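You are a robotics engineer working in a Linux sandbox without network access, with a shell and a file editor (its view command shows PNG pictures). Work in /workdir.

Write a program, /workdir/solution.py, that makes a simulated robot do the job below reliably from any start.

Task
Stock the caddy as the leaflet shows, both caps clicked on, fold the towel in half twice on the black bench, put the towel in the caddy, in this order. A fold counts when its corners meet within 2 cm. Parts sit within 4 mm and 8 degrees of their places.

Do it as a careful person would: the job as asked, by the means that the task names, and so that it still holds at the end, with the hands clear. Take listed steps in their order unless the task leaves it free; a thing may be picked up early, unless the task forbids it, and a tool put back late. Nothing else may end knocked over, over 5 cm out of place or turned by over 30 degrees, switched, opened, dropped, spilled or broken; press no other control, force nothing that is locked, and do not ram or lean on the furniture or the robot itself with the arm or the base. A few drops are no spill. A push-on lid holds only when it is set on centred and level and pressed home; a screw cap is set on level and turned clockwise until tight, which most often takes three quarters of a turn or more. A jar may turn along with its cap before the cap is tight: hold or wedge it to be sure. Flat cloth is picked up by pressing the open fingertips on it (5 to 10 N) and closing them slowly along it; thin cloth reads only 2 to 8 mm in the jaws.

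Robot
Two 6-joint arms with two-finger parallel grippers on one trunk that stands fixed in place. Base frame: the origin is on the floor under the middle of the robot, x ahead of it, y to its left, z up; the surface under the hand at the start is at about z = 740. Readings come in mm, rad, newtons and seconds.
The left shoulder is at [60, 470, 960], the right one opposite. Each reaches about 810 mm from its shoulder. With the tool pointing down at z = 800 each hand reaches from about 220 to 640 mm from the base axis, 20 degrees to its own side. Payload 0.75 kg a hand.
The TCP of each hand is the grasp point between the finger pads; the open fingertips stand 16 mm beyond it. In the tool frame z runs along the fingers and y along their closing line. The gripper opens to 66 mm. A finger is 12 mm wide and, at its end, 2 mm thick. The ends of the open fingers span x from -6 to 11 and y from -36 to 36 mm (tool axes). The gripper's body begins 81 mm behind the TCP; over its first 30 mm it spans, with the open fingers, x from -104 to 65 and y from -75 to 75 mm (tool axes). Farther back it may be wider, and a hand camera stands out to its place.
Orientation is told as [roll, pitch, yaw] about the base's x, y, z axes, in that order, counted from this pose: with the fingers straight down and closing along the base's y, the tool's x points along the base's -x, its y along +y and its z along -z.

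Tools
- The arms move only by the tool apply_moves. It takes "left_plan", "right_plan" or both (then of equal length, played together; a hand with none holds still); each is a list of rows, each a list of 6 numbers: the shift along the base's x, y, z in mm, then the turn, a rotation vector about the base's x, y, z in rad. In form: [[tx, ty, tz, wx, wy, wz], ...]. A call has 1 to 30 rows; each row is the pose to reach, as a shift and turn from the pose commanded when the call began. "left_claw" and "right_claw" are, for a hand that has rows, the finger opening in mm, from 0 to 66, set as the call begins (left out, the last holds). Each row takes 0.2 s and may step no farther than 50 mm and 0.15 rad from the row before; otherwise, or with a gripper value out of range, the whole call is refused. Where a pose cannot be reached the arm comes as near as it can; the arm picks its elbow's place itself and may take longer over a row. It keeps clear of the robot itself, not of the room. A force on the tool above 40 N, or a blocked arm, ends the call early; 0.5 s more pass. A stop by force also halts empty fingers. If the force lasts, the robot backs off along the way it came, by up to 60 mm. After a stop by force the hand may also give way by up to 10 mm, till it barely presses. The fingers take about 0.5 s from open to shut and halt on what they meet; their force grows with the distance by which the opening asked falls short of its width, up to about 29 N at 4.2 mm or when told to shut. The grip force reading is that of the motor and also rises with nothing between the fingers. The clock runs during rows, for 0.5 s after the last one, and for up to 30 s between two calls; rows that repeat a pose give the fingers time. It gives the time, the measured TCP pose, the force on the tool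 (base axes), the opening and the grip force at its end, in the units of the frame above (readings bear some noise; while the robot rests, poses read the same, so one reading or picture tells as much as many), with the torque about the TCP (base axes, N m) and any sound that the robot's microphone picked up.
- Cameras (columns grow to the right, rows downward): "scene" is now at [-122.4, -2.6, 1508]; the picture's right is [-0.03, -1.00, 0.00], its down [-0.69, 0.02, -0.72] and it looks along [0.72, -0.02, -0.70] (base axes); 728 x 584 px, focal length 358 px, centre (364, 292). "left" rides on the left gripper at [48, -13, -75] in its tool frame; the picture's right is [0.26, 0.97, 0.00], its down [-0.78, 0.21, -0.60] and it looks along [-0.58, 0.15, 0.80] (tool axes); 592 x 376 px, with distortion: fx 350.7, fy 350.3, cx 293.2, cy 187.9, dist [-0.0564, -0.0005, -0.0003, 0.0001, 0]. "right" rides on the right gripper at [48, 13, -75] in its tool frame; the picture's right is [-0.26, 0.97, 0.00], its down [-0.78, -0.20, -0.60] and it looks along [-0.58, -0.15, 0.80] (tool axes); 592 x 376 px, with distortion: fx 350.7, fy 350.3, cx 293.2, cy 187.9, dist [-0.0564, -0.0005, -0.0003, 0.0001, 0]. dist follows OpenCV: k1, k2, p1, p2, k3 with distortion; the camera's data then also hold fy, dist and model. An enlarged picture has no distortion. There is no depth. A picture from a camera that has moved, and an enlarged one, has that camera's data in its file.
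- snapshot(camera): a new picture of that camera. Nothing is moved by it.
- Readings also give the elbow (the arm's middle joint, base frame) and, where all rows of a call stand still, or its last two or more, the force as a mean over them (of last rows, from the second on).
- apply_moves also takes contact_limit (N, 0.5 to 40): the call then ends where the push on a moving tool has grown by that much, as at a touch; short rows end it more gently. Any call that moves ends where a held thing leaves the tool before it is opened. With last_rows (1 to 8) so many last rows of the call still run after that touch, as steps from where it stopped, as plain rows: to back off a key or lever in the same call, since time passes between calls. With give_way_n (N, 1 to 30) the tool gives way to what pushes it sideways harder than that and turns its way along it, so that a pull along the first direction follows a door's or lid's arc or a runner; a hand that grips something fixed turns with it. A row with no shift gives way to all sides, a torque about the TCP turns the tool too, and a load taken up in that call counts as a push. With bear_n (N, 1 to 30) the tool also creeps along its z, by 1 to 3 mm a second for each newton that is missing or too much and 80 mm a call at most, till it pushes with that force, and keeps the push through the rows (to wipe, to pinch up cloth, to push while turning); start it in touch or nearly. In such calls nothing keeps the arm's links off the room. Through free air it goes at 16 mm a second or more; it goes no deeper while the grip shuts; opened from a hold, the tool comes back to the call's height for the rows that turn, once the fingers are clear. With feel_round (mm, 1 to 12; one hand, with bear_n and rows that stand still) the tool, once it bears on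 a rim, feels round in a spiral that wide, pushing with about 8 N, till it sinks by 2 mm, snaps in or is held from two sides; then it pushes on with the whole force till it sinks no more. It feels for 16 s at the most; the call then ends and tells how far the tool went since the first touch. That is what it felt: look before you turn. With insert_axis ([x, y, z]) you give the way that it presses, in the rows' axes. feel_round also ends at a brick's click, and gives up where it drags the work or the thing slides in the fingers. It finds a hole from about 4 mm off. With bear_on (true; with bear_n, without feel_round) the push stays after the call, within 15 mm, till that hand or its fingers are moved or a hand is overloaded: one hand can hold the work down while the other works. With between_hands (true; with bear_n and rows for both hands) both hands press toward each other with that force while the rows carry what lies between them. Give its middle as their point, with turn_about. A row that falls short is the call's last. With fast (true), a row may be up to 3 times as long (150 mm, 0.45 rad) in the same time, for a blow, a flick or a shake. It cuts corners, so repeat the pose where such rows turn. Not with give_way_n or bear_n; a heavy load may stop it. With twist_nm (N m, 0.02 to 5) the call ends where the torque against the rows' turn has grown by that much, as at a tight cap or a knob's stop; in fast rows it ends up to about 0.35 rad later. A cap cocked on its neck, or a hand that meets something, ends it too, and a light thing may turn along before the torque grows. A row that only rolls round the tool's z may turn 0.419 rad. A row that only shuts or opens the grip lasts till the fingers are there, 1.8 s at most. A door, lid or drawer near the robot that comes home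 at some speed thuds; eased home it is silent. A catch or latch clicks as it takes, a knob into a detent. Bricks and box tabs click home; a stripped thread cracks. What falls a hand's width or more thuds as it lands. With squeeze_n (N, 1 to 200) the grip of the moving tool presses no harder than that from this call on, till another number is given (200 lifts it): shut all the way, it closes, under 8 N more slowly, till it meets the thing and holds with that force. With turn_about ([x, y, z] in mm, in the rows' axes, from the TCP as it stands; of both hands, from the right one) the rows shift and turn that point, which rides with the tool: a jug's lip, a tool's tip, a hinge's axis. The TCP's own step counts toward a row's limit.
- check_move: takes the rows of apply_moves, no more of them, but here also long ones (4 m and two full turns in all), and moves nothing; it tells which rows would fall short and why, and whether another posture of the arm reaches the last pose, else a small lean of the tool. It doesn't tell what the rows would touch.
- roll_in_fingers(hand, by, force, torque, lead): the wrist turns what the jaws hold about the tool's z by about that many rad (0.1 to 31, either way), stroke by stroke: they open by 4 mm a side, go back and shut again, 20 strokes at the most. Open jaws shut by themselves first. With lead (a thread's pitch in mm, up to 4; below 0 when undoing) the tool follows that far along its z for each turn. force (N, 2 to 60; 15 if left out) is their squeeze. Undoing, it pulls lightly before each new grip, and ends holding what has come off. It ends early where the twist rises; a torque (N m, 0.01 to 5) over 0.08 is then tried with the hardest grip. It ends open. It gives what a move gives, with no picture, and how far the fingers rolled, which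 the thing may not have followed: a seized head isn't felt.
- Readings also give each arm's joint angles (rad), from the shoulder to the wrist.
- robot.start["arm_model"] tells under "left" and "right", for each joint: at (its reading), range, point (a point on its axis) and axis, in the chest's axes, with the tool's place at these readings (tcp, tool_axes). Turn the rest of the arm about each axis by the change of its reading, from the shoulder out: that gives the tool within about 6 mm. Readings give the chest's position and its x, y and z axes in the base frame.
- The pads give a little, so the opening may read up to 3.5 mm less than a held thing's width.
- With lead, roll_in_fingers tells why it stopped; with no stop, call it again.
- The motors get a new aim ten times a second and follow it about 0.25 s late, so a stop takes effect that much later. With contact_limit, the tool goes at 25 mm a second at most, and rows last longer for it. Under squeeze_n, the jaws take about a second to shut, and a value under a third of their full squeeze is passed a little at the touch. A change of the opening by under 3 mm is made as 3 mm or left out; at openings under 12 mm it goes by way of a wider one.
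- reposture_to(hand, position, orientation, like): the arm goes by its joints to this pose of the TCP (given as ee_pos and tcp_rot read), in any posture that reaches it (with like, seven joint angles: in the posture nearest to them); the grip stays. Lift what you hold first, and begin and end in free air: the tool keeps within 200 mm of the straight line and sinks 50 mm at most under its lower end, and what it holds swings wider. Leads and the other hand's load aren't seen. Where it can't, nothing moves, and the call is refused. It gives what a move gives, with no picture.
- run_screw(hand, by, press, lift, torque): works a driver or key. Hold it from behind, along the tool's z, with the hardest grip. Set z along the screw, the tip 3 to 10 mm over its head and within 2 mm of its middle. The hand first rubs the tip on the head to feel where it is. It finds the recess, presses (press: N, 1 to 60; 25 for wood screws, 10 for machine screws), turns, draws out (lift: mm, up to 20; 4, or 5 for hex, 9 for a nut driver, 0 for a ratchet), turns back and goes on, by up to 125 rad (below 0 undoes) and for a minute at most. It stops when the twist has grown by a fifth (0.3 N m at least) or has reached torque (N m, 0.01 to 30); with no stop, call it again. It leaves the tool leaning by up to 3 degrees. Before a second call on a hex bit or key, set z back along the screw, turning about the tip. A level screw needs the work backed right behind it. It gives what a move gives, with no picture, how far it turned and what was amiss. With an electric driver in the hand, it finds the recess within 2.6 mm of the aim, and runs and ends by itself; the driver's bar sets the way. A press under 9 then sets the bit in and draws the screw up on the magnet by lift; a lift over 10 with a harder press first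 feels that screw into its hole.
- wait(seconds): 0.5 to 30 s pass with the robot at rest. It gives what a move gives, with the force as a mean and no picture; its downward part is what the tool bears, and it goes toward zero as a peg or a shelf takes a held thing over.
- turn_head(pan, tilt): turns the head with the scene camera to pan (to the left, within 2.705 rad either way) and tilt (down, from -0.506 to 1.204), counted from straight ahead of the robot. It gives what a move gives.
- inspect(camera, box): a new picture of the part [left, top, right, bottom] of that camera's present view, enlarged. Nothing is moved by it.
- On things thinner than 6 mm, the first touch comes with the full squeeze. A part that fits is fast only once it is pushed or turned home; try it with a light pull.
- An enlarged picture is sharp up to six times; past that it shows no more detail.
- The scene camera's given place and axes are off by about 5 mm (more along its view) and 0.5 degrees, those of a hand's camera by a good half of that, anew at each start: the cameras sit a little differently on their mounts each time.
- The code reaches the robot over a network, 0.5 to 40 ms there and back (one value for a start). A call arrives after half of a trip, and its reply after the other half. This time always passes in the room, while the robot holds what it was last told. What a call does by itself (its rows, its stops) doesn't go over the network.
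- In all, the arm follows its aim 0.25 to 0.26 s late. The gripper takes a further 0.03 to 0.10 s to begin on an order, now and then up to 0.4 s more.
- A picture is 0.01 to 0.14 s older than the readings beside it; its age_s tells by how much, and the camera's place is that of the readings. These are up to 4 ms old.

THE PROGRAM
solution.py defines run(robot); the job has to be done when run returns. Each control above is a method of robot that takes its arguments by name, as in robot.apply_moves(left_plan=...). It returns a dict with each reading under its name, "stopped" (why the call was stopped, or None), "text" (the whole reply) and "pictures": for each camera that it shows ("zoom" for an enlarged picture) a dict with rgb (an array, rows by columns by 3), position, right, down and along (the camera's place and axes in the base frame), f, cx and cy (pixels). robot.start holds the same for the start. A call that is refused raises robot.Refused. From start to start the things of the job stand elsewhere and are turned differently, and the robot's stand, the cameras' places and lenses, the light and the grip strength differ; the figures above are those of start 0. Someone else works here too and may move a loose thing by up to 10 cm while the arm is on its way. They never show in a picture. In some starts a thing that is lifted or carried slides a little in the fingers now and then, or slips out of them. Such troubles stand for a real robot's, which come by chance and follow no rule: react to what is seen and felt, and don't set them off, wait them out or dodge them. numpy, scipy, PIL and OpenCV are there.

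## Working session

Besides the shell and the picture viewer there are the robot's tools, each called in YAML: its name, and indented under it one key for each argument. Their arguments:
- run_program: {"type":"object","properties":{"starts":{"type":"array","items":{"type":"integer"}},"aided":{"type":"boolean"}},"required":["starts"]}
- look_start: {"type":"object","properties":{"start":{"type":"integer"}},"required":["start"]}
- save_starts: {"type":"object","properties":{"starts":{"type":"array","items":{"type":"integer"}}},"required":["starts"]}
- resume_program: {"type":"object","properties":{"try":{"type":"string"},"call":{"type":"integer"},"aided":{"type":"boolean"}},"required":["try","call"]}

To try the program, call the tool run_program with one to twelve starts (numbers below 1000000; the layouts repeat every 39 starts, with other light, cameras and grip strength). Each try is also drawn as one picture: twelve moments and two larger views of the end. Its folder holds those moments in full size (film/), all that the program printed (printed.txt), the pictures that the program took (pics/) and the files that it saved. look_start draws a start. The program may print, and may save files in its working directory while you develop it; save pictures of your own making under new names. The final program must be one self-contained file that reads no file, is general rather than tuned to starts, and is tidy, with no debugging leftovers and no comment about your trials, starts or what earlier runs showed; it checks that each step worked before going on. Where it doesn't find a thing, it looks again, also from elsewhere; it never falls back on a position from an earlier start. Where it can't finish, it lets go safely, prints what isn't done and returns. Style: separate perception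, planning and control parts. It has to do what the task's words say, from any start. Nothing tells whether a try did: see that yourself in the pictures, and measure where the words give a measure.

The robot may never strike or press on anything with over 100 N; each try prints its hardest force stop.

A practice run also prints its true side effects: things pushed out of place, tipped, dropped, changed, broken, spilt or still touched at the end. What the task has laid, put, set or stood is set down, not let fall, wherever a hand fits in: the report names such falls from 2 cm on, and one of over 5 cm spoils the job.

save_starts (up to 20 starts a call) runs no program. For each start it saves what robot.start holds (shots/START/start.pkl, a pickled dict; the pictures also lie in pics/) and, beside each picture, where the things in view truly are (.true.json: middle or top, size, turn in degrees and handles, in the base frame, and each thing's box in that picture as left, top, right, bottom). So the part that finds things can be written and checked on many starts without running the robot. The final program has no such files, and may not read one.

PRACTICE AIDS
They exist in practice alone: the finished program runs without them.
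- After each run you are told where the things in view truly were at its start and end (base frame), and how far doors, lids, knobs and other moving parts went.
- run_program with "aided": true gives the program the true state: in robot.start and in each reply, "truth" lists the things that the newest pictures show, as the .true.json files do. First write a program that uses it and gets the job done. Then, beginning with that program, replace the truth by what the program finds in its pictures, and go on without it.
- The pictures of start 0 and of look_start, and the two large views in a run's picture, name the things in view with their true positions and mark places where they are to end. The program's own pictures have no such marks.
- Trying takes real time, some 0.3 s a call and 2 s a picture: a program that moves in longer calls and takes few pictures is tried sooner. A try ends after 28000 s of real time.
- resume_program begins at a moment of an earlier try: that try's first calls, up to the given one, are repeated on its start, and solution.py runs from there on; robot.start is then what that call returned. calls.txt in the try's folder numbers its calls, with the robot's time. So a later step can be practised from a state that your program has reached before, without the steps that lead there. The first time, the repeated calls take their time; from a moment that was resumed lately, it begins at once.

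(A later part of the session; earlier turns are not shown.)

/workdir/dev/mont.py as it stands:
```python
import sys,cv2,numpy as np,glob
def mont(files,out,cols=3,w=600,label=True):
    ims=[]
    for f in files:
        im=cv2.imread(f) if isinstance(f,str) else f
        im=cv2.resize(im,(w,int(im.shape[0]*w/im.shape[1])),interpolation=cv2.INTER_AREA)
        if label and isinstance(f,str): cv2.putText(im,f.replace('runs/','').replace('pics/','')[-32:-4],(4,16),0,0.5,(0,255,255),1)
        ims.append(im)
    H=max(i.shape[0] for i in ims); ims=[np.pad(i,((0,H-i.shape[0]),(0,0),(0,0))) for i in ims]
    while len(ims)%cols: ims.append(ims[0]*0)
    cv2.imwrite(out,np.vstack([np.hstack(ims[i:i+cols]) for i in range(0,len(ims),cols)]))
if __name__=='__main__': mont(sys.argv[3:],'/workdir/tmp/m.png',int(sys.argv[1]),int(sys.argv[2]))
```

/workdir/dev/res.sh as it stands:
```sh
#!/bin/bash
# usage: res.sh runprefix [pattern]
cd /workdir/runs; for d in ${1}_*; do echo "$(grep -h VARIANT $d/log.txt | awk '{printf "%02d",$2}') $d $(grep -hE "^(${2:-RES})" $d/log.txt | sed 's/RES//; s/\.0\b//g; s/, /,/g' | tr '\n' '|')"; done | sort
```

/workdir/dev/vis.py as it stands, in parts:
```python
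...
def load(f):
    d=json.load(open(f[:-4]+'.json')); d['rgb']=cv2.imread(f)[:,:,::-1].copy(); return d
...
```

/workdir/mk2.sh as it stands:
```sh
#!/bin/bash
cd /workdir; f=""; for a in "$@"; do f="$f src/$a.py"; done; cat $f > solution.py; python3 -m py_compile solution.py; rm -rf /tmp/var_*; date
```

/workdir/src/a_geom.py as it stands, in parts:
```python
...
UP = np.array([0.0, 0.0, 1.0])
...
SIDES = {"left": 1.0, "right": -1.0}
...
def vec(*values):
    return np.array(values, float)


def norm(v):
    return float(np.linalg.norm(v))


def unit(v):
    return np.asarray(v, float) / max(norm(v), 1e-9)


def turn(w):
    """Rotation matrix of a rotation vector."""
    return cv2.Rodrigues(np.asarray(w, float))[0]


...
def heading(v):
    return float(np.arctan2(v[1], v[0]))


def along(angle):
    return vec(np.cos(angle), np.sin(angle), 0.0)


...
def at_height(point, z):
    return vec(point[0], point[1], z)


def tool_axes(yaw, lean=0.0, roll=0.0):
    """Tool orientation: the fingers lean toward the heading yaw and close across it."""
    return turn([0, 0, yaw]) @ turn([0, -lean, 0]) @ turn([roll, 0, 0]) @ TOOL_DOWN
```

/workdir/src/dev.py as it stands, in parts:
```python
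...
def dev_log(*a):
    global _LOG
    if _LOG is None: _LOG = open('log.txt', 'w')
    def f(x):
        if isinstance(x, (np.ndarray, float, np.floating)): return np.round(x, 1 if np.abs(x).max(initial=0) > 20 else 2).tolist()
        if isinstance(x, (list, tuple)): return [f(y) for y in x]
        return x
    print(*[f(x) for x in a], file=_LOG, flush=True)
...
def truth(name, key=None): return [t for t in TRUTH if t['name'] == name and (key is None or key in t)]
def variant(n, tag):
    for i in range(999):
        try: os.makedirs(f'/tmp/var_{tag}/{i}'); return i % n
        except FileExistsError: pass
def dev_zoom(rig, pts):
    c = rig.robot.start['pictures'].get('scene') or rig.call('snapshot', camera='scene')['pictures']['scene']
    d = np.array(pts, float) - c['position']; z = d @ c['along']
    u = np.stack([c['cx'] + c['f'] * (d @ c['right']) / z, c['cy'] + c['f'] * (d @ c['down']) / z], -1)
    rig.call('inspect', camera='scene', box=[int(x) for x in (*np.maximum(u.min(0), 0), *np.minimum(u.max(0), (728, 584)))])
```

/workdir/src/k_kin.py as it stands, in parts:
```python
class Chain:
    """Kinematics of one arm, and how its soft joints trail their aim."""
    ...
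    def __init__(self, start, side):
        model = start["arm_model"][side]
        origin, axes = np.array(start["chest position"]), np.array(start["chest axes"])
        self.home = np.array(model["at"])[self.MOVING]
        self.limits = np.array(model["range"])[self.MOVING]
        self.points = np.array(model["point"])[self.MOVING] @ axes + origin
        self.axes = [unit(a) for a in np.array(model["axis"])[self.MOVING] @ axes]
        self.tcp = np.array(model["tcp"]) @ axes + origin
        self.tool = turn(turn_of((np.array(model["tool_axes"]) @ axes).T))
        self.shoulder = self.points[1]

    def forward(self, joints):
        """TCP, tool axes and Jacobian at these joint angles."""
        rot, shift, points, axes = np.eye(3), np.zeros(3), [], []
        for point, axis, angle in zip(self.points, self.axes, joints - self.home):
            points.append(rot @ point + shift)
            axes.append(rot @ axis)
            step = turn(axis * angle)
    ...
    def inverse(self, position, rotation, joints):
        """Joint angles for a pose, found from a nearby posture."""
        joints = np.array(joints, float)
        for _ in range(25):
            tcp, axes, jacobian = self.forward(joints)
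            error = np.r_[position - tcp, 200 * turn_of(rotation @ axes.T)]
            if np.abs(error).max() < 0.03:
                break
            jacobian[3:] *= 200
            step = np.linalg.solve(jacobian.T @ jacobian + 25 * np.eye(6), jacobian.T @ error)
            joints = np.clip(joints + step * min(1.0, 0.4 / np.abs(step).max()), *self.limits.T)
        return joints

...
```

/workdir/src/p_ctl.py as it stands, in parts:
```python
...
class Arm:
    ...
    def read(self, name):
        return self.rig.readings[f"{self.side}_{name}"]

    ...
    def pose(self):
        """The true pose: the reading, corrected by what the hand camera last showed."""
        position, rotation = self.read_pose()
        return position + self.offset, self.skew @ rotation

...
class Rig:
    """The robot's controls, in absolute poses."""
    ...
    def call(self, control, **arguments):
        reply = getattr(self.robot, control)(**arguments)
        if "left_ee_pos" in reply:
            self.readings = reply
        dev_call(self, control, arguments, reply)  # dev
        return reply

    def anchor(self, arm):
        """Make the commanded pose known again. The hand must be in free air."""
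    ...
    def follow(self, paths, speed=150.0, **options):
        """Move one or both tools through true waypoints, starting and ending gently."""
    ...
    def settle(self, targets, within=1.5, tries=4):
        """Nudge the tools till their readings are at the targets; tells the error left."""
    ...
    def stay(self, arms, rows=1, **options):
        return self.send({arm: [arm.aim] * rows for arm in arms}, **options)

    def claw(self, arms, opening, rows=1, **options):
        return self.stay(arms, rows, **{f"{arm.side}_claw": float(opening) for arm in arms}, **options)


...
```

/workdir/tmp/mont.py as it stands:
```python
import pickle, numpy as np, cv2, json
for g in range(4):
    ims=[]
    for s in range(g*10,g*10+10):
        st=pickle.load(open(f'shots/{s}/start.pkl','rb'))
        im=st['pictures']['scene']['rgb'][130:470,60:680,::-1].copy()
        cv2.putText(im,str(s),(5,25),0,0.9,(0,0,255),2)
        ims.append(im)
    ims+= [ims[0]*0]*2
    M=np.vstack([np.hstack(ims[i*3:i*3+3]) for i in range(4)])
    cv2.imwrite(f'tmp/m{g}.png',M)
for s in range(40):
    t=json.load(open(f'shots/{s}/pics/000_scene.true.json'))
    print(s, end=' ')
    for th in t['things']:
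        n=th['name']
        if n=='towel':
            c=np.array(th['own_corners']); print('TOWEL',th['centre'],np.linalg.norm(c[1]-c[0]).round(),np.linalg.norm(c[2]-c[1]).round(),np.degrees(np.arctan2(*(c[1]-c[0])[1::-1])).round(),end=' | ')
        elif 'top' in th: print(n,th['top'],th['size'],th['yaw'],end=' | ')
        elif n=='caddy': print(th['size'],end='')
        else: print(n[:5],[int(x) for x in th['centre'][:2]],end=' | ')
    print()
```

View /workdir/tmp/m.png

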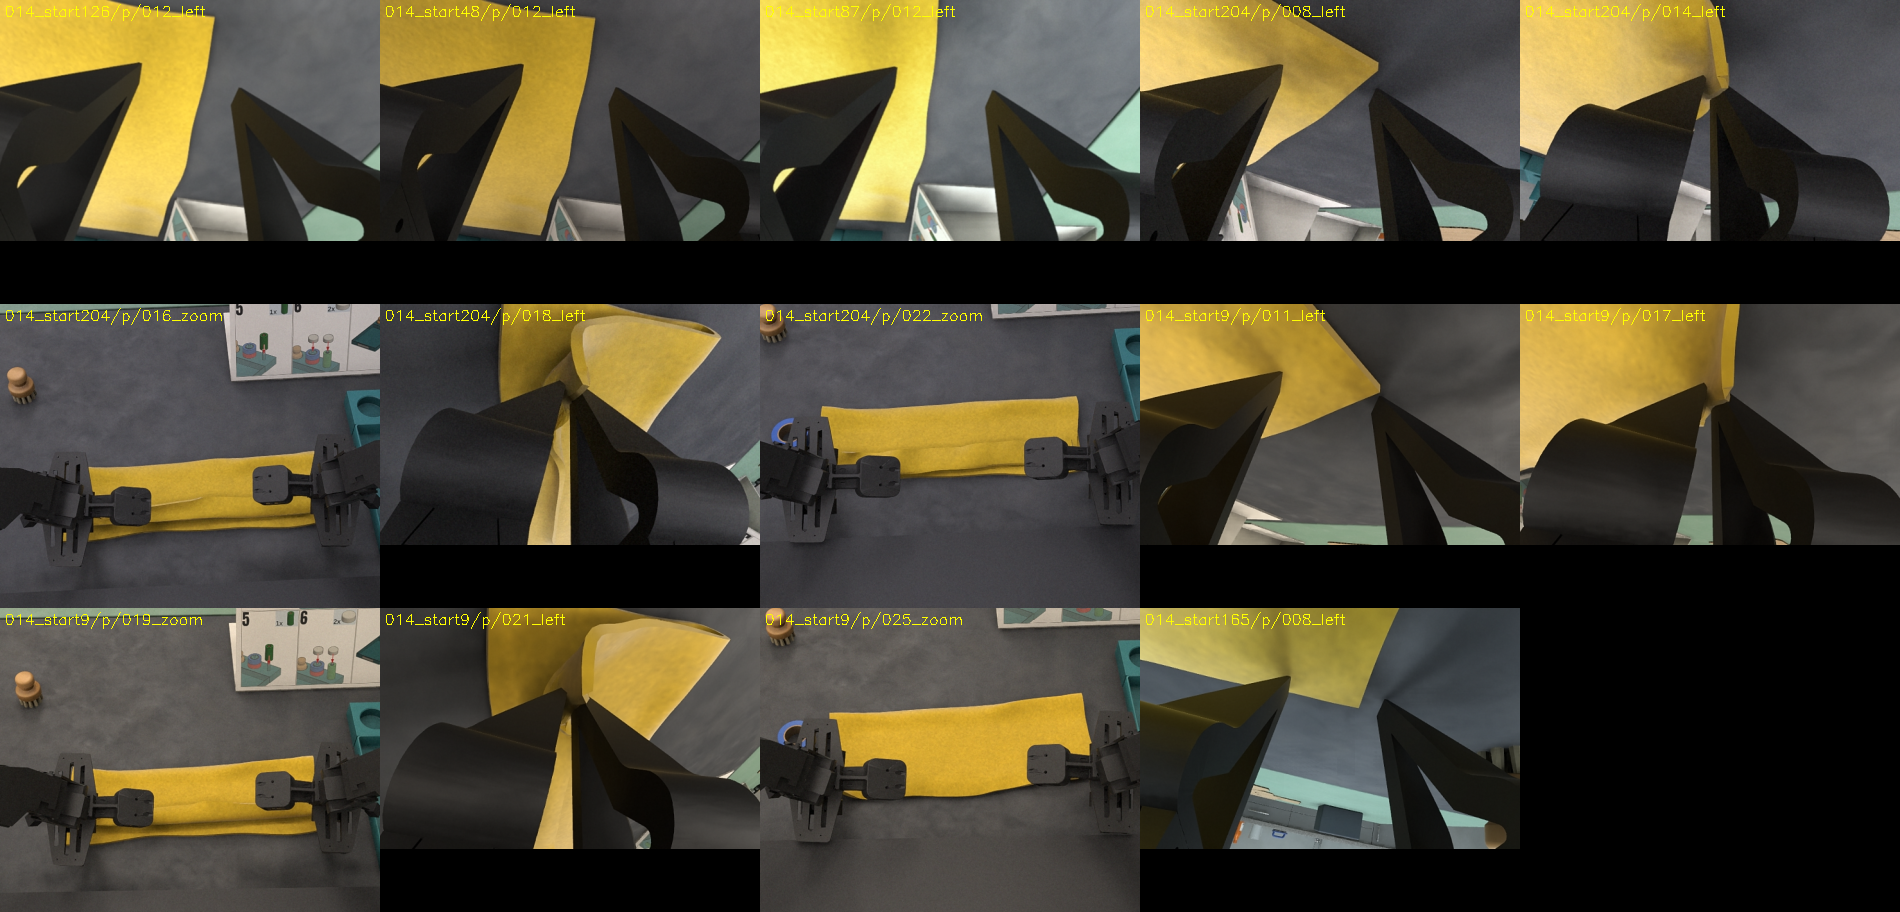

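```bash
cd /workdir
python3 - <<'E'
import pickle,numpy as np
exec(open('src/a_geom.py').read()+open('src/k_kin.py').read())
s=pickle.load(open('shots/0/start.pkl','rb'))
c=Chain(s,'right'); print(c.points.round(1),c.tcp,c.limits, [norm(c.points[i+1]-c.points[i]) for i in range(5)],norm(c.tcp-c.points[4]),norm(c.points[4]-c.points[2]))
print(c.tool.T@(c.tcp-c.points[4]))
E
```

```text
[[  60.1 -469.9  912. ]
 [  60.1 -469.9  960. ]
 [ 154.9 -384.6 1238. ]
 [ 301.4 -252.7 1204.1]
 [ 374.7 -186.8 1187.2]
 [ 372.9 -188.2 1082.5]] [ 371.4 -189.6  987.5] [[-3.05433  3.05433]
 [-1.81514  1.22173]
 [ 0.03491  3.10669]
 [-3.05433  3.05433]
 [-1.8326   2.19911]
 [-3.05433  3.05433]] [48.0, 305.85475311003427, 200.02267371475665, 100.00654978550153, 104.72482991153535] 199.74688983811492 300.02919857907165
[5.01018850e-02 1.33965449e-02 1.99746883e+02]
```

```bash
cd /workdir && python3 - <<'E'
s=open('src/k_kin.py').read()
s=s.replace('''        self.shoulder = self.points[1]
''','''        self.shoulder = self.points[1]
        self.hand_length = norm(self.tcp - self.points[4])
        self.length = norm(self.points[2] - self.shoulder) + norm(self.points[4] - self.points[2])

    def stretch(self, position, rotation):
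        """How far the wrist is from the shoulder at this pose, as a share of the arm's length."""
        return norm(position - self.hand_length * rotation[:, 2] - self.shoulder) / self.length
''')
s=s.replace('''        joints = np.array(joints, float)
''','''        joints = np.array(joints, float)
        outward = position - self.hand_length * rotation[:, 2] - self.shoulder
        position = position - outward * max(0.0, 1 - 0.992 * self.length / norm(outward))
''')
open('src/k_kin.py','w').write(s)
E
cat > src/x_mid.py <<'E'
def corners(rig,tag=''):
    rig.call('snapshot',camera='scene'); t=truth('towel')[0]; C=np.array(t['own_corners']); dev_log('TOWEL',tag,C,t['top_z'],t['lies_open']); return C
TIP=vec(2.5,0,16)
def pinch(rig,spots,op,force,slow=6,top=746):
    A=list(spots); G={a:at_height(p,top+8)-r@TIP for a,(p,r) in spots.items()}; O={a:spots[a][1] for a in A}
    rig.follow({a:[(G[a]+40*UP,O[a]),(G[a],O[a])] for a in A},**{a.side+'_claw':op for a in A})
    rig.settle({a:(G[a],O[a]) for a in A})
    rig.follow({a:[(G[a]-7*UP,O[a])] for a in A})
    rig.stay(A,5,bear_n=force,insert_axis=[0,0,-1]); T={a:a.pose()[0] for a in A}
    rig.claw(A,0,8,bear_n=force,squeeze_n=slow,insert_axis=[0,0,-1]); rig.claw(A,0,1,squeeze_n=200)
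    P={a:a.pose()[0] for a in A}
    rig.follow({a:[(P[a]+[0,0,30],O[a])] for a in A},speed=60)
    dev_log('RES pinch',[(T[a]-G[a]).round() for a in A],[(P[a]-T[a]).round() for a in A],'op',[a.opening for a in A])
    for a in A: rig.anchor(a)
    return min(a.opening for a in A)>1.5
def tips(rig,paths,**o): return rig.follow({a:[(p-r@TIP,r) for p,r in path] for a,path in paths.items()},**o)
def lay(rig,ends,length,d,tilt,base,top):
    # ends: arm->(crest end point, rot hanging); moving along d
    paths={}
    for a,(e,r) in ends.items():
        w=np.cross(d,UP)*-tilt; P=[]
        for t in np.linspace(0,1,12):
            h=(length+10)*(1-t)**1.25; P.append((at_height(e-d*(length+40)*(1-t),base+top+h),turn(w*t)@r))
        paths[a]=P
    tips(rig,{a:P[:1] for a,P in paths.items()},speed=100); rig.stay(list(ends),5)
    C=corners(rig,'hang'); dev_zoom(rig,[[200,260,740],[200,-260,740],[520,260,900],[520,-260,900]])
    tips(rig,{a:P[1:] for a,P in paths.items()},speed=80)
    return C
def away(rig,A,d):
    rig.claw(A,24,2)
    for i in range(2):
        if not rig.follow({a:[(a.pose()[0]+d*10+[0,0,60],a.pose()[1])] for a in A},speed=80)['stopped']: break
    for a in A: rig.anchor(a)
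    rig.follow({a:[(vec(330,SIDES[a.side]*420,980),tool_axes(0))] for a in A})
def run(robot):
    rig=Rig(robot); v=variant(6,'f'); dev_log('VARIANT',v); dg=np.radians
    A=list(rig.arms.values()); L,R=rig.left,rig.right; sg={L:1,R:-1}; X=vec(1,0,0)
    for a in A: rig.anchor(a)
    rig.follow({a:[(vec(380,SIDES[a.side]*300,930),tool_axes(0))] for a in A},speed=200)
    op,force,tilt,op2,force2=V=[(44,7,0,50,8),(54,7,0,60,8),(64,7,0,66,8),(44,10,25,50,14),(54,10,25,60,14),(54,5,25,66,20)][v]; dev_log('RES',V)
    C=corners(rig); mid={L:(C[0]+C[3])/2,R:(C[1]+C[2])/2}; n=unit(mid[L]-mid[R]); yaw=heading(n)-np.pi/2
    S={a:(mid[a]-sg[a]*n*16,tool_axes(yaw-sg[a]*np.pi/2)) for a in A}
    if not pinch(rig,S,op,force): return
    rig.call('snapshot',camera='left')
    tips(rig,{a:[(at_height(S[a][0],900),S[a][1])] for a in A},speed=80)
    w=norm(S[L][0]-S[R][0])/2
    H=lay(rig,{a:(vec(470,sg[a]*w,0),tool_axes(-sg[a]*np.pi/2)) for a in A},135,X,dg(tilt),740,12)
    away(rig,A,X); C=corners(rig); dev_zoom(rig,[[260,240,740],[260,-240,740],[520,240,760],[520,-240,760]])
    dev_log('RES hang',H[3]-H[0],H[2]-H[1],H[0,2],'F1',C[3]-C[0],C[2]-C[1],'at',C[0],C[1])
    m=C.mean(0); n=unit(C[0]+C[3]-C[1]-C[2]); m=m+np.cross(n,UP)*72; r=tool_axes(heading(n)-np.pi/2)
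    if not pinch(rig,{R:(m,r)},op2,force2,top=752): return
    rig.call('snapshot',camera='right')
    tips(rig,{R:[(at_height(m,965),r)]},speed=80)
    H=lay(rig,{R:(vec(500,-120,0),tool_axes(np.pi/2))},190,X,0,740,20)
    away(rig,[R],X); C=corners(rig); dev_zoom(rig,[[260,0,740],[260,-240,740],[540,0,760],[540,-240,760]])
    dev_log('RES hang',H-H[0],H[0,2],'F2',C-C[0],'at',C[0])
    m=C.mean(0); e=vec(C[:,0].min(),m[1]+72*np.sign(-120-m[1]),0); r=tool_axes(np.pi/2)
    if not pinch(rig,{R:(e+[22,0,0],r)},60,force2,top=764): return
    rig.call('snapshot',camera='right')
    tips(rig,{R:[(at_height(e+[22,0,0],800),r),(at_height(e+[150,0,0],1000),r)]},speed=80)
    c=np.array(truth('caddy','top')[0]['top'])
    H=lay(rig,{R:(c-[62,0,0],r)},175,-X,0,744,22)
    away(rig,[R],X*0); C=corners(rig); dev_zoom(rig,[c+[-140,130,0],c+[-140,-130,0],c+[200,130,0],c+[200,-130,0]])
    dev_log('RES hang',H-H[0],'F3',C-C[0],'at',C[0]-c)
E
./mk2.sh a_geom dev k_kin p_ctl x_mid
```

```text
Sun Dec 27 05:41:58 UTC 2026
```

run_program:
  starts: [25,64,103,142,181,220]
  aided: true

```text
start 25: the program ran to its end; ended at 119 s after 69 calls; force stops 0; side effects: none; picture: runs/015_start25/film.png
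truly, at the start (base frame, mm): round brush middle [351.0, 306.0, 768.0], turned 95.0 degrees; red tape roll middle [502.0, 402.0, 749.0], turned -20.0 degrees; blue tape roll middle [710.0, 199.0, 749.0], turned -81.0 degrees; waste bag roll middle [342.0, 386.0, 770.0], turned 170.0 degrees; peg cap middle [579.0, 289.0, 748.0], turned 138.0 degrees; peg cap middle [304.0, 463.0, 748.0], turned -26.0 degrees; towel middle [454.0, -32.0, 743.0], its own corners [[289.0, 168.0, 743.0], [313.0, -233.0, 743.0], [610.0, -226.0, 743.0], [586.0, 175.0, 743.0]], 100% lying open; black bench top [564.0, -30.0, 740.0], turned 0.0 degrees; caddy top [410.0, -375.0, 744.0], turned -90.0 degrees
truly, at the end (base frame, mm): round brush middle [351.0, 306.0, 768.0], turned 95.0 degrees; red tape roll middle [502.0, 402.0, 749.0], turned -20.0 degrees; blue tape roll middle [710.0, 199.0, 749.0], turned -81.0 degrees; waste bag roll middle [342.0, 386.0, 770.0], turned 170.0 degrees; peg cap middle [579.0, 289.0, 748.0], turned 138.0 degrees; peg cap middle [304.0, 463.0, 748.0], turned -26.0 degrees; towel middle [453.0, -273.0, 764.0], its own corners [[373.0, -324.0, 747.0], [401.0, -176.0, 742.0], [387.0, -125.0, 743.0], [474.0, -296.0, 772.0]], 33% lying open; black bench top [564.0, -30.0, 740.0], turned 0.0 degrees; caddy top [410.0, -375.0, 744.0], turned -90.0 degrees; caddy middle [447.0, -375.0, 790.0], turned -90.0 degrees

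start 64: the program ran to its end; ended at 98 s after 55 calls; force stops 0; side effects: caddy towel is still touched; picture: runs/015_start64/film.png
truly, at the start (base frame, mm): round brush middle [351.0, 306.0, 768.0], turned 95.0 degrees; red tape roll middle [502.0, 402.0, 749.0], turned -20.0 degrees; blue tape roll middle [710.0, 199.0, 749.0], turned -81.0 degrees; waste bag roll middle [342.0, 386.0, 770.0], turned 170.0 degrees; peg cap middle [579.0, 289.0, 748.0], turned 138.0 degrees; peg cap middle [304.0, 463.0, 748.0], turned -26.0 degrees; towel middle [454.0, -32.0, 743.0], its own corners [[289.0, 168.0, 743.0], [313.0, -233.0, 743.0], [610.0, -226.0, 743.0], [586.0, 175.0, 743.0]], 100% lying open; black bench top [564.0, -30.0, 740.0], turned 0.0 degrees; caddy top [410.0, -375.0, 744.0], turned -90.0 degrees; caddy middle [448.0, -375.0, 790.0], turned -90.0 degrees; leaflet middle [758.0, -357.0, 873.0], turned -81.0 degrees
truly, at the end (base frame, mm): round brush middle [351.0, 306.0, 768.0], turned 95.0 degrees; red tape roll middle [502.0, 402.0, 749.0], turned -20.0 degrees; blue tape roll middle [710.0, 199.0, 749.0], turned -81.0 degrees; waste bag roll middle [342.0, 386.0, 770.0], turned 170.0 degrees; peg cap middle [579.0, 289.0, 748.0], turned 138.0 degrees; peg cap middle [304.0, 463.0, 748.0], turned -26.0 degrees; towel middle [402.0, -114.0, 760.0], its own corners [[309.0, -182.0, 743.0], [336.0, -164.0, 743.0], [395.0, -95.0, 743.0], [280.0, -72.0, 749.0]], 27% lying open; black bench top [564.0, -30.0, 740.0], turned 0.0 degrees; caddy top [410.0, -375.0, 744.0], turned -90.0 degrees; caddy middle [448.0, -375.0, 790.0], turned -90.0 degrees

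start 103: the program ran to its end; ended at 109 s after 65 calls; force stops 0; side effects: none; picture: runs/015_start103/film.png
truly, at the start (base frame, mm): round brush middle [351.0, 306.0, 768.0], turned 95.0 degrees; red tape roll middle [502.0, 402.0, 749.0], turned -20.0 degrees; blue tape roll middle [710.0, 199.0, 749.0], turned -81.0 degrees; waste bag roll middle [342.0, 386.0, 770.0], turned 170.0 degrees; peg cap middle [579.0, 289.0, 748.0], turned 138.0 degrees; peg cap middle [304.0, 463.0, 748.0], turned -26.0 degrees; towel middle [454.0, -32.0, 743.0], its own corners [[289.0, 168.0, 743.0], [313.0, -233.0, 743.0], [610.0, -226.0, 743.0], [586.0, 175.0, 743.0]], 100% lying open; black bench top [564.0, -30.0, 740.0], turned 0.0 degrees; caddy top [410.0, -375.0, 744.0], turned -90.0 degrees; caddy middle [448.0, -375.0, 790.0], turned -90.0 degrees
truly, at the end (base frame, mm): round brush middle [351.0, 306.0, 768.0], turned 95.0 degrees; red tape roll middle [502.0, 402.0, 749.0], turned -20.0 degrees; blue tape roll middle [710.0, 199.0, 749.0], turned -81.0 degrees; waste bag roll middle [342.0, 386.0, 770.0], turned 170.0 degrees; peg cap middle [579.0, 289.0, 748.0], turned 138.0 degrees; peg cap middle [304.0, 463.0, 748.0], turned -26.0 degrees; towel middle [452.0, -289.0, 762.0], its own corners [[472.0, -332.0, 747.0], [425.0, -264.0, 752.0], [412.0, -212.0, 743.0], [320.0, -378.0, 747.0]], 39% lying open; black bench top [564.0, -30.0, 740.0], turned 0.0 degrees; caddy top [410.0, -375.0, 744.0], turned -90.0 degrees; caddy middle [448.0, -375.0, 790.0], turned -90.0 degrees

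start 142: the program ran to its end; ended at 95 s after 54 calls; force stops 0; side effects: none; picture: runs/015_start142/film.png
truly, at the start (base frame, mm): round brush middle [351.0, 306.0, 768.0], turned 95.0 degrees; red tape roll middle [502.0, 402.0, 749.0], turned -20.0 degrees; blue tape roll middle [710.0, 199.0, 749.0], turned -81.0 degrees; waste bag roll middle [342.0, 386.0, 770.0], turned 170.0 degrees; peg cap middle [579.0, 289.0, 748.0], turned 138.0 degrees; peg cap middle [304.0, 463.0, 748.0], turned -26.0 degrees; towel middle [454.0, -32.0, 743.0], its own corners [[289.0, 168.0, 743.0], [313.0, -233.0, 743.0], [610.0, -226.0, 743.0], [586.0, 175.0, 743.0]], 100% lying open; black bench top [564.0, -30.0, 740.0], turned 0.0 degrees; caddy top [410.0, -375.0, 744.0], turned -90.0 degrees; caddy middle [448.0, -375.0, 790.0], turned -90.0 degrees
truly, at the end (base frame, mm): round brush middle [351.0, 306.0, 768.0], turned 95.0 degrees; red tape roll middle [502.0, 402.0, 749.0], turned -20.0 degrees; blue tape roll middle [710.0, 199.0, 749.0], turned -81.0 degrees; waste bag roll middle [342.0, 386.0, 770.0], turned 170.0 degrees; peg cap middle [579.0, 289.0, 748.0], turned 138.0 degrees; peg cap middle [304.0, 463.0, 748.0], turned -26.0 degrees; towel middle [391.0, -111.0, 755.0], its own corners [[295.0, -180.0, 743.0], [340.0, -156.0, 742.0], [380.0, -94.0, 743.0], [259.0, -80.0, 743.0]], 30% lying open; black bench top [564.0, -30.0, 740.0], turned 0.0 degrees; caddy top [410.0, -375.0, 744.0], turned -90.0 degrees; caddy middle [448.0, -375.0, 790.0], turned -90.0 degrees

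start 181: the program ran to its end; ended at 120 s after 68 calls; force stops 0; side effects: none; picture: runs/015_start181/film.png
truly, at the start (base frame, mm): round brush middle [351.0, 306.0, 768.0], turned 95.0 degrees; red tape roll middle [502.0, 402.0, 749.0], turned -20.0 degrees; blue tape roll middle [710.0, 199.0, 749.0], turned -81.0 degrees; waste bag roll middle [342.0, 386.0, 770.0], turned 170.0 degrees; peg cap middle [579.0, 289.0, 748.0], turned 138.0 degrees; peg cap middle [304.0, 463.0, 748.0], turned -26.0 degrees; towel middle [454.0, -32.0, 743.0], its own corners [[289.0, 168.0, 743.0], [313.0, -233.0, 743.0], [610.0, -226.0, 743.0], [586.0, 175.0, 743.0]], 100% lying open; black bench top [564.0, -30.0, 740.0], turned 0.0 degrees; caddy top [410.0, -375.0, 744.0], turned -90.0 degrees; caddy middle [448.0, -375.0, 790.0], turned -90.0 degrees
truly, at the end (base frame, mm): round brush middle [351.0, 306.0, 768.0], turned 95.0 degrees; red tape roll middle [502.0, 402.0, 749.0], turned -20.0 degrees; blue tape roll middle [710.0, 199.0, 749.0], turned -81.0 degrees; waste bag roll middle [342.0, 386.0, 770.0], turned 170.0 degrees; peg cap middle [579.0, 289.0, 748.0], turned 138.0 degrees; peg cap middle [304.0, 463.0, 748.0], turned -26.0 degrees; towel middle [447.0, -306.0, 761.0], its own corners [[347.0, -440.0, 747.0], [425.0, -205.0, 743.0], [415.0, -172.0, 743.0], [331.0, -448.0, 754.0]], 40% lying open; black bench top [564.0, -30.0, 740.0], turned 0.0 degrees; caddy top [410.0, -375.0, 744.0], turned -90.0 degrees; caddy middle [448.0, -375.0, 790.0], turned -90.0 degrees

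start 220: the program ran to its end; ended at 113 s after 66 calls; force stops 0; side effects: none; picture: runs/015_start220/film.png
truly, at the start (base frame, mm): round brush middle [351.0, 306.0, 768.0], turned 95.0 degrees; red tape roll middle [502.0, 402.0, 749.0], turned -20.0 degrees; blue tape roll middle [710.0, 199.0, 749.0], turned -81.0 degrees; waste bag roll middle [342.0, 386.0, 770.0], turned 170.0 degrees; peg cap middle [579.0, 289.0, 748.0], turned 138.0 degrees; peg cap middle [304.0, 463.0, 748.0], turned -26.0 degrees; towel middle [454.0, -32.0, 743.0], its own corners [[289.0, 168.0, 743.0], [313.0, -233.0, 743.0], [610.0, -226.0, 743.0], [586.0, 175.0, 743.0]], 100% lying open; black bench top [564.0, -30.0, 740.0], turned 0.0 degrees; caddy top [410.0, -375.0, 744.0], turned -90.0 degrees; caddy middle [448.0, -375.0, 790.0], turned -90.0 degrees
truly, at the end (base frame, mm): round brush middle [351.0, 306.0, 768.0], turned 95.0 degrees; red tape roll middle [502.0, 402.0, 749.0], turned -20.0 degrees; blue tape roll middle [710.0, 199.0, 749.0], turned -81.0 degrees; waste bag roll middle [342.0, 386.0, 770.0], turned 170.0 degrees; peg cap middle [579.0, 289.0, 748.0], turned 138.0 degrees; peg cap middle [304.0, 463.0, 748.0], turned -26.0 degrees; towel middle [453.0, -305.0, 762.0], its own corners [[378.0, -410.0, 747.0], [412.0, -214.0, 743.0], [399.0, -182.0, 743.0], [364.0, -388.0, 747.0]], 37% lying open; black bench top [564.0, -30.0, 740.0], turned 0.0 degrees; caddy top [410.0, -375.0, 744.0], turned -90.0 degrees; caddy middle [447.0, -375.0, 790.0], turned -90.0 degrees
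```

```bash
cd /workdir; dev/res.sh 015; python3 dev/mont.py 6 320 $(dev/res.sh 015 | awk '{print $2}' | while read d; do ls runs/$d/p/*zoom.png; done)
```

```text
00 015_start64  [44,7,0,50,8]| pinch [[2,-2,-10],[2,2,-11]] [[-0,-1,0],[0,0,0]] op [6.5,3.9]| hang [7,-14,-4] [10,-12,2] 767 F1 [5,-14,-5] [18,-12,-6] at [339,206,748] [343,-195,749]| pinch [[-1,2,-13]] [[3,2,-0]] op [5.5]| hang [[0,0,0],[58,15,1],[112,96,-25],[-8,98,-25]] 768 F2 [[0,0,0],[27,18,0],[86,87,0],[-26,113,7]] at [309,-182,743]| pinch [[-0,-0,-25]] [[6,-0,-6]] op [0]|
01 015_start25  [54,7,0,60,8]| pinch [[2,-1,-10],[2,2,-11]] [[0,-2,-0],[1,1,0]] op [4.2,5]| hang [10,-14,-3] [9,-11,1] 768 F1 [11,-13,-5] [12,-12,-6] at [339,206,748] [338,-193,749]| pinch [[2,4,-14]] [[3,2,0]] op [8.4]| hang [[0,0,0],[47,50,-15],[25,58,-37],[19,21,-8]] 783 F2 [[0,0,0],[36,51,-1],[-16,67,0],[0,27,4]] at [318,-196,743]| pinch [[0,-0,-20]] [[5,3,-1]] op [2.6]| hang [[0,0,0],[-97,273,-201],[-113,324,-200],[59,192,-120]] F3 [[0,0,0],[28,148,-5],[14,199,-4],[101,28,25]] at [-37,51,3]|
02 015_start142  [64,7,0,66,8]| pinch [[2,-1,-10],[1,1,-11]] [[-1,-0,0],[0,2,0]] op [3.4,4.2]| hang [14,-13,6] [9,-9,-1] 768 F1 [20,-12,0] [13,-13,-6] at [349,206,743] [342,-192,749]| pinch [[3,4,-9]] [[4,6,-4]] op [4.2]| hang [[0,0,0],[35,15,4],[71,75,-14],[-28,86,-14]] 757 F2 [[0,0,0],[42,26,-1],[77,91,1],[-30,105,0]] at [304,-184,743]| pinch [[1,1,-24]] [[2,1,-5]] op [0]|
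03 015_start103  [44,10,25,50,14]| pinch [[1,-1,-10],[1,1,-11]] [[-0,-2,0],[3,1,0]] op [4.3,3.9]| hang [8,-15,-3] [9,-10,1] 767 F1 [6,-13,-5] [8,-12,-6] at [339,208,748] [339,-194,749]| pinch [[3,2,-14]] [[3,3,0]] op [4]| hang [[0,0,0],[38,54,-2],[81,108,-27],[-44,154,-57]] 770 F2 [[0,0,0],[44,59,-1],[39,114,0],[-67,168,0]] at [329,-218,743]| pinch [[0,2,-29]] [[10,1,-0]] op [5.8]| hang [[0,0,0],[-56,76,11],[-70,128,-4],[81,-26,203]] F3 [[0,0,0],[-47,68,5],[-60,120,-4],[-152,-46,0]] at [62,43,3]|
04 015_start220  [54,10,25,60,14]| pinch [[2,-1,-10],[2,2,-11]] [[1,-2,-0],[2,2,0]] op [4.2,4]| hang [7,-14,-3] [13,-12,1] 768 F1 [7,-12,-5] [7,-12,-6] at [338,207,748] [341,-194,749]| pinch [[2,2,-14]] [[6,1,-1]] op [9.4]| hang [[0,0,0],[72,30,4],[59,40,-16],[36,16,-17]] 780 F2 [[0,0,0],[46,40,0],[8,58,0],[-5,33,0]] at [312,-215,743]| pinch [[4,4,-23]] [[9,3,0]] op [5.9]| hang [[0,0,0],[-115,244,-209],[-128,277,-209],[-19,69,-9]] F3 [[0,0,0],[34,196,-4],[21,228,-4],[-14,22,0]] at [-32,-35,3]|
05 015_start181  [54,5,25,66,20]| pinch [[2,-0,-10],[2,2,-11]] [[1,-2,-0],[2,1,0]] op [4.4,4.1]| hang [11,-15,-2] [9,-11,1] 767 F1 [11,-14,-5] [9,-12,-6] at [340,208,748] [340,-194,749]| pinch [[2,4,-14]] [[5,5,-0]] op [10.4]| hang [[0,0,0],[71,20,12],[63,32,-8],[35,22,-9]] 776 F2 [[0,0,0],[46,44,0],[6,51,0],[-1,35,0]] at [329,-230,743]| pinch [[3,3,-23]] [[14,1,-0]] op [8.1]| hang [[0,0,0],[-86,253,-217],[-98,287,-217],[9,45,12]] F3 [[0,0,0],[78,235,-4],[68,268,-4],[-16,-8,7]] at [-63,-65,3]|
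```

View /workdir/tmp/m.png

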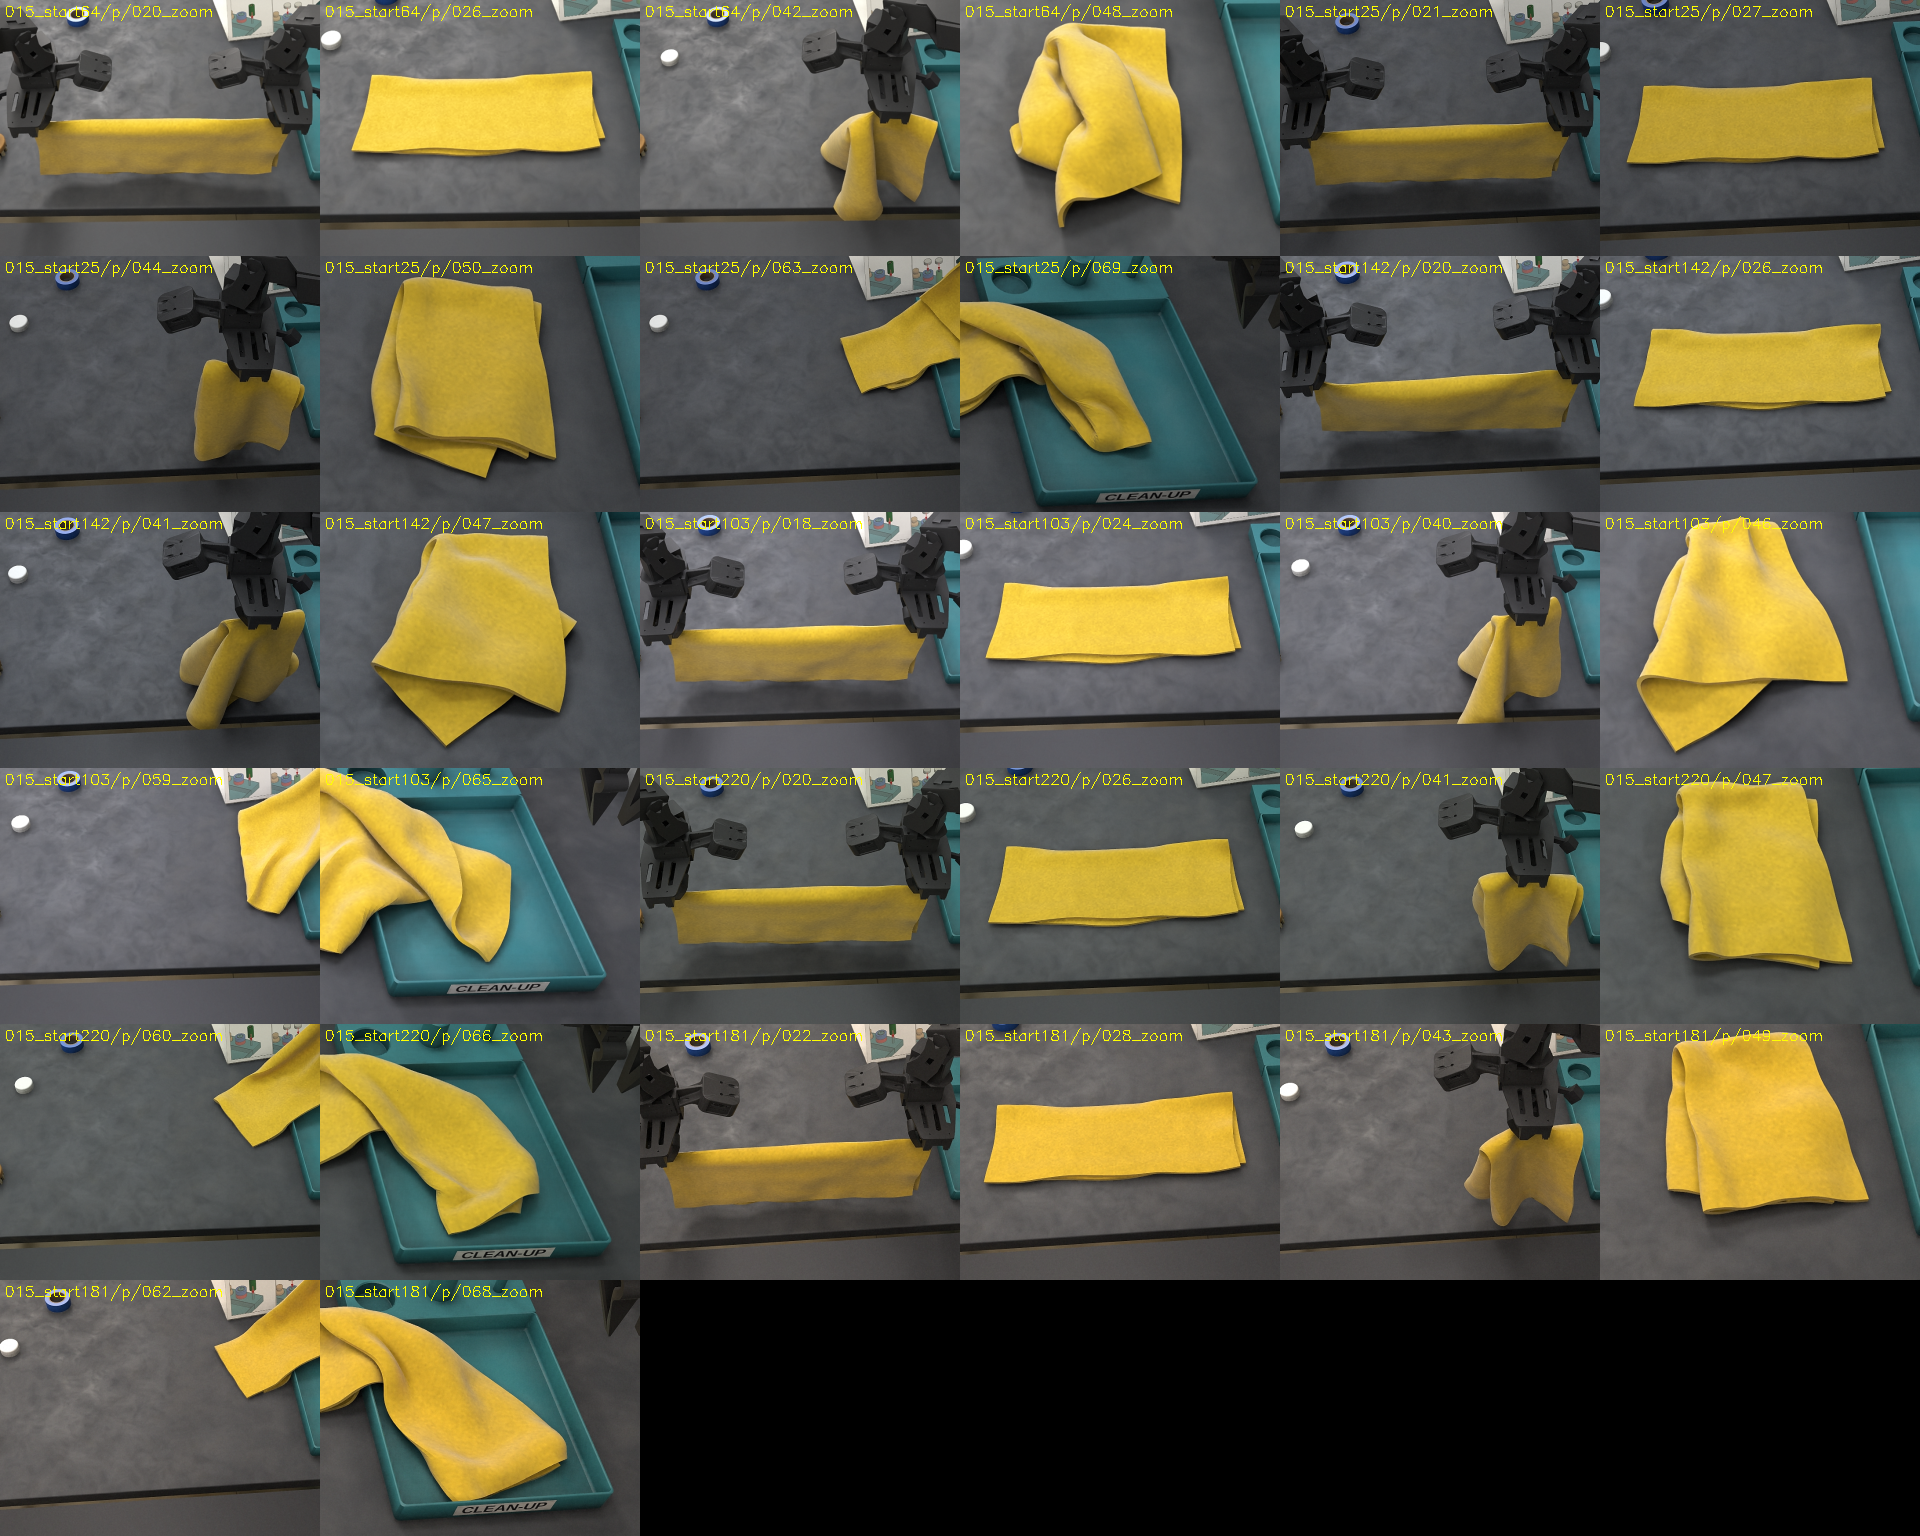

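```bash
cd /workdir
cat > src/x_mid.py <<'E'
def corners(rig,tag=''):
    rig.call('snapshot',camera='scene'); t=truth('towel')[0]; C=np.array(t['own_corners']); dev_log('TOWEL',tag,C,t['top_z'],t['lies_open']); return C
def TIP(r): return r@vec(2.5+8.5*np.clip(-r[2,0]*6,-1,1),0,16)
def tips(rig,paths,**o): return rig.follow({a:[(p-TIP(r),r) for p,r in path] for a,path in paths.items()},**o)
def pinch(rig,spots,op,force,slow=6,top=746,need=1.5):
    A=list(spots); G={a:at_height(p,top+8)-TIP(r) for a,(p,r) in spots.items()}; O={a:spots[a][1] for a in A}
    rig.follow({a:[(G[a]+40*UP,O[a]),(G[a],O[a])] for a in A},**{a.side+'_claw':op for a in A})
    rig.settle({a:(G[a],O[a]) for a in A})
    rig.follow({a:[(G[a]-7*UP,O[a])] for a in A})
    rig.stay(A,6,bear_n=force,insert_axis=[0,0,-1]); T={a:a.pose()[0] for a in A}
    if len(A)==1: rig.call('snapshot',camera='right')
    rig.claw(A,0,8,bear_n=force,squeeze_n=slow,insert_axis=[0,0,-1]); rig.claw(A,0,1,squeeze_n=200)
    P={a:a.pose()[0] for a in A}
    rig.follow({a:[(P[a]+[0,0,30],O[a])] for a in A},speed=60)
    dev_log('RES pinch',[(T[a]-G[a]).round() for a in A],[(P[a]-T[a]).round() for a in A],'op',[a.opening for a in A])
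    for a in A: rig.anchor(a)
    return min(a.opening for a in A)>need
def lay(rig,ends,length,d,tilt,base,top,extra=40):
    paths={}
    for a,(e,r) in ends.items():
        w=np.cross(d,UP)*-tilt; P=[]
        for t in np.linspace(0,1,12):
            h=(length+10)*(1-t)**1.25; P.append((at_height(e-d*(length+extra)*(1-t),base+top+h),turn(w*t)@r))
        paths[a]=P
    tips(rig,{a:P[:1] for a,P in paths.items()},speed=100); rig.stay(list(ends),5)
    C=corners(rig,'hang'); m=C.mean(0); dev_zoom(rig,[m+[-100,230,-20],m+[-100,-230,-20],m+[100,230,230],m+[100,-230,230]])
    tips(rig,{a:P[1:] for a,P in paths.items()},speed=80)
    return C
def away(rig,A,d,op=24):
    rig.claw(A,op,2)
    for i in range(2):
        if not rig.follow({a:[(a.pose()[0]+d*10+[0,0,60],a.pose()[1])] for a in A},speed=80)['stopped']: break
    for a in A: rig.anchor(a)
    rig.follow({a:[(vec(330,SIDES[a.side]*420,980),tool_axes(0))] for a in A})
def spread(C): return round(max(norm((a-b)[:2]) for a in C for b in C))
def run(robot):
    rig=Rig(robot); v=variant(6,'f'); dev_log('VARIANT',v); dg=np.radians
    A=list(rig.arms.values()); L,R=rig.left,rig.right; sg={L:1,R:-1}; X=vec(1,0,0); Y=vec(0,1,0)
    for a in A: rig.anchor(a)
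    rig.follow({a:[(vec(380,SIDES[a.side]*300,930),tool_axes(0))] for a in A},speed=200)
    f2,e2,op3,f3,rho,reach=V=[(14,5,66,10,12,52),(20,5,66,16,12,52),(14,5,66,16,20,55),(20,0,66,10,6,58),(10,5,66,20,12,45),(16,10,66,8,20,48)][v]; dev_log('RES',V)
    C=corners(rig); mid={L:(C[0]+C[3])/2,R:(C[1]+C[2])/2}; n=unit(mid[L]-mid[R]); yaw=heading(n)-np.pi/2
    S={a:(mid[a]-sg[a]*n*16-4.5*X,tool_axes(yaw-sg[a]*np.pi/2)) for a in A}
    if not pinch(rig,S,54,9): return
    tips(rig,{a:[(at_height(S[a][0],900),S[a][1])] for a in A},speed=80)
    w=norm(S[L][0]-S[R][0])/2
    H=lay(rig,{a:(vec(485,60+sg[a]*w,0),tool_axes(-sg[a]*np.pi/2)) for a in A},135,X,dg(20),740,12)
    away(rig,A,X); C=corners(rig); dev_zoom(rig,[[300,300,740],[300,-180,740],[540,300,760],[540,-180,760]])
    dev_log('RES F1',C[3]-C[0],C[2]-C[1],'at',C[0],C[1])
    m=C.mean(0); n=unit(C[0]+C[3]-C[1]-C[2]); d=np.cross(n,UP); m=m+d*72+n*e2; y=heading(d); w=50
    def hands(m,y,t):
        c=along(y+t*np.pi/2)
        return {L:(m+c*w,tool_axes(y-t*np.pi/2,dg(8+27*t))),R:(m-c*w,tool_axes(y+t*np.pi/2,dg(48-13*t)))}
    S=hands(m,y,0)
    tips(rig,{a:[(at_height(p+sg[a]*120*Y,880),r)] for a,(p,r) in S.items()})
    if not pinch(rig,S,66,f2,top=752): return
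    rig.call('snapshot',camera='right')
    tips(rig,{a:[(at_height(S[a][0]-35*X,960),S[a][1])] for a in A},speed=80)
    m2=vec(340,-20,960); m=at_height(m-35*X,960)
    def hands2(t):
        c=along(y*(1-t)+t*np.pi/2); p=m+(m2-m)*t; h=heading(c); lean=dg(-8+43*t)
        return {L:(p+c*w,tool_axes(h,-lean)),R:(p-c*w,tool_axes(h,dg(48-13*t)))}
    P=[hands2(t) for t in np.linspace(.1,1,10)]
    tips(rig,{a:[p[a] for p in P] for a in A},speed=100)
    H=lay(rig,{a:(vec(540,-20+sg[a]*w,0),P[-1][a][1]) for a in A},190,X,0,740,18,30)
    away(rig,A,X,34); C=corners(rig); dev_zoom(rig,[[300,90,740],[300,-130,740],[580,90,760],[580,-130,760]])
    dev_log('RES hang',H-H[0],H[0,2],'F2',spread(C),C-C[0],'at',C[0])
    e=C.mean(0); n=along(dg(-140)); r=turn(np.cross(UP,n)*dg(rho))@tool_axes(dg(-50))
    S={R:(e+n*(op3/2-reach),r)}
    if not pinch(rig,S,op3,f3,top=764): return
    rig.call('snapshot',camera='right'); C=corners(rig); dev_log('RES held',C-R.pose()[0])
    if C[:,2].min()<760: return
    r=tool_axes(dg(-50))
    tips(rig,{R:[(at_height(S[R][0],800),r),(at_height(e-n*190,1020),r)]},speed=80)
    c=np.array(truth('caddy','top')[0]['top'])
    H=lay(rig,{R:(c+[-100,-72,0]-n*48,r)},205,n,0,744,22,5)
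    away(rig,[R],X*0,50); C=corners(rig); dev_zoom(rig,[c+[-140,130,0],c+[-140,-130,0],c+[200,130,0],c+[200,-130,0]])
    dev_log('RES F3',spread(C),C-C[0],'at',C[0]-c)
E
./mk2.sh a_geom dev k_kin p_ctl x_mid
```

```text
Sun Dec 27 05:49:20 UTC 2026
```

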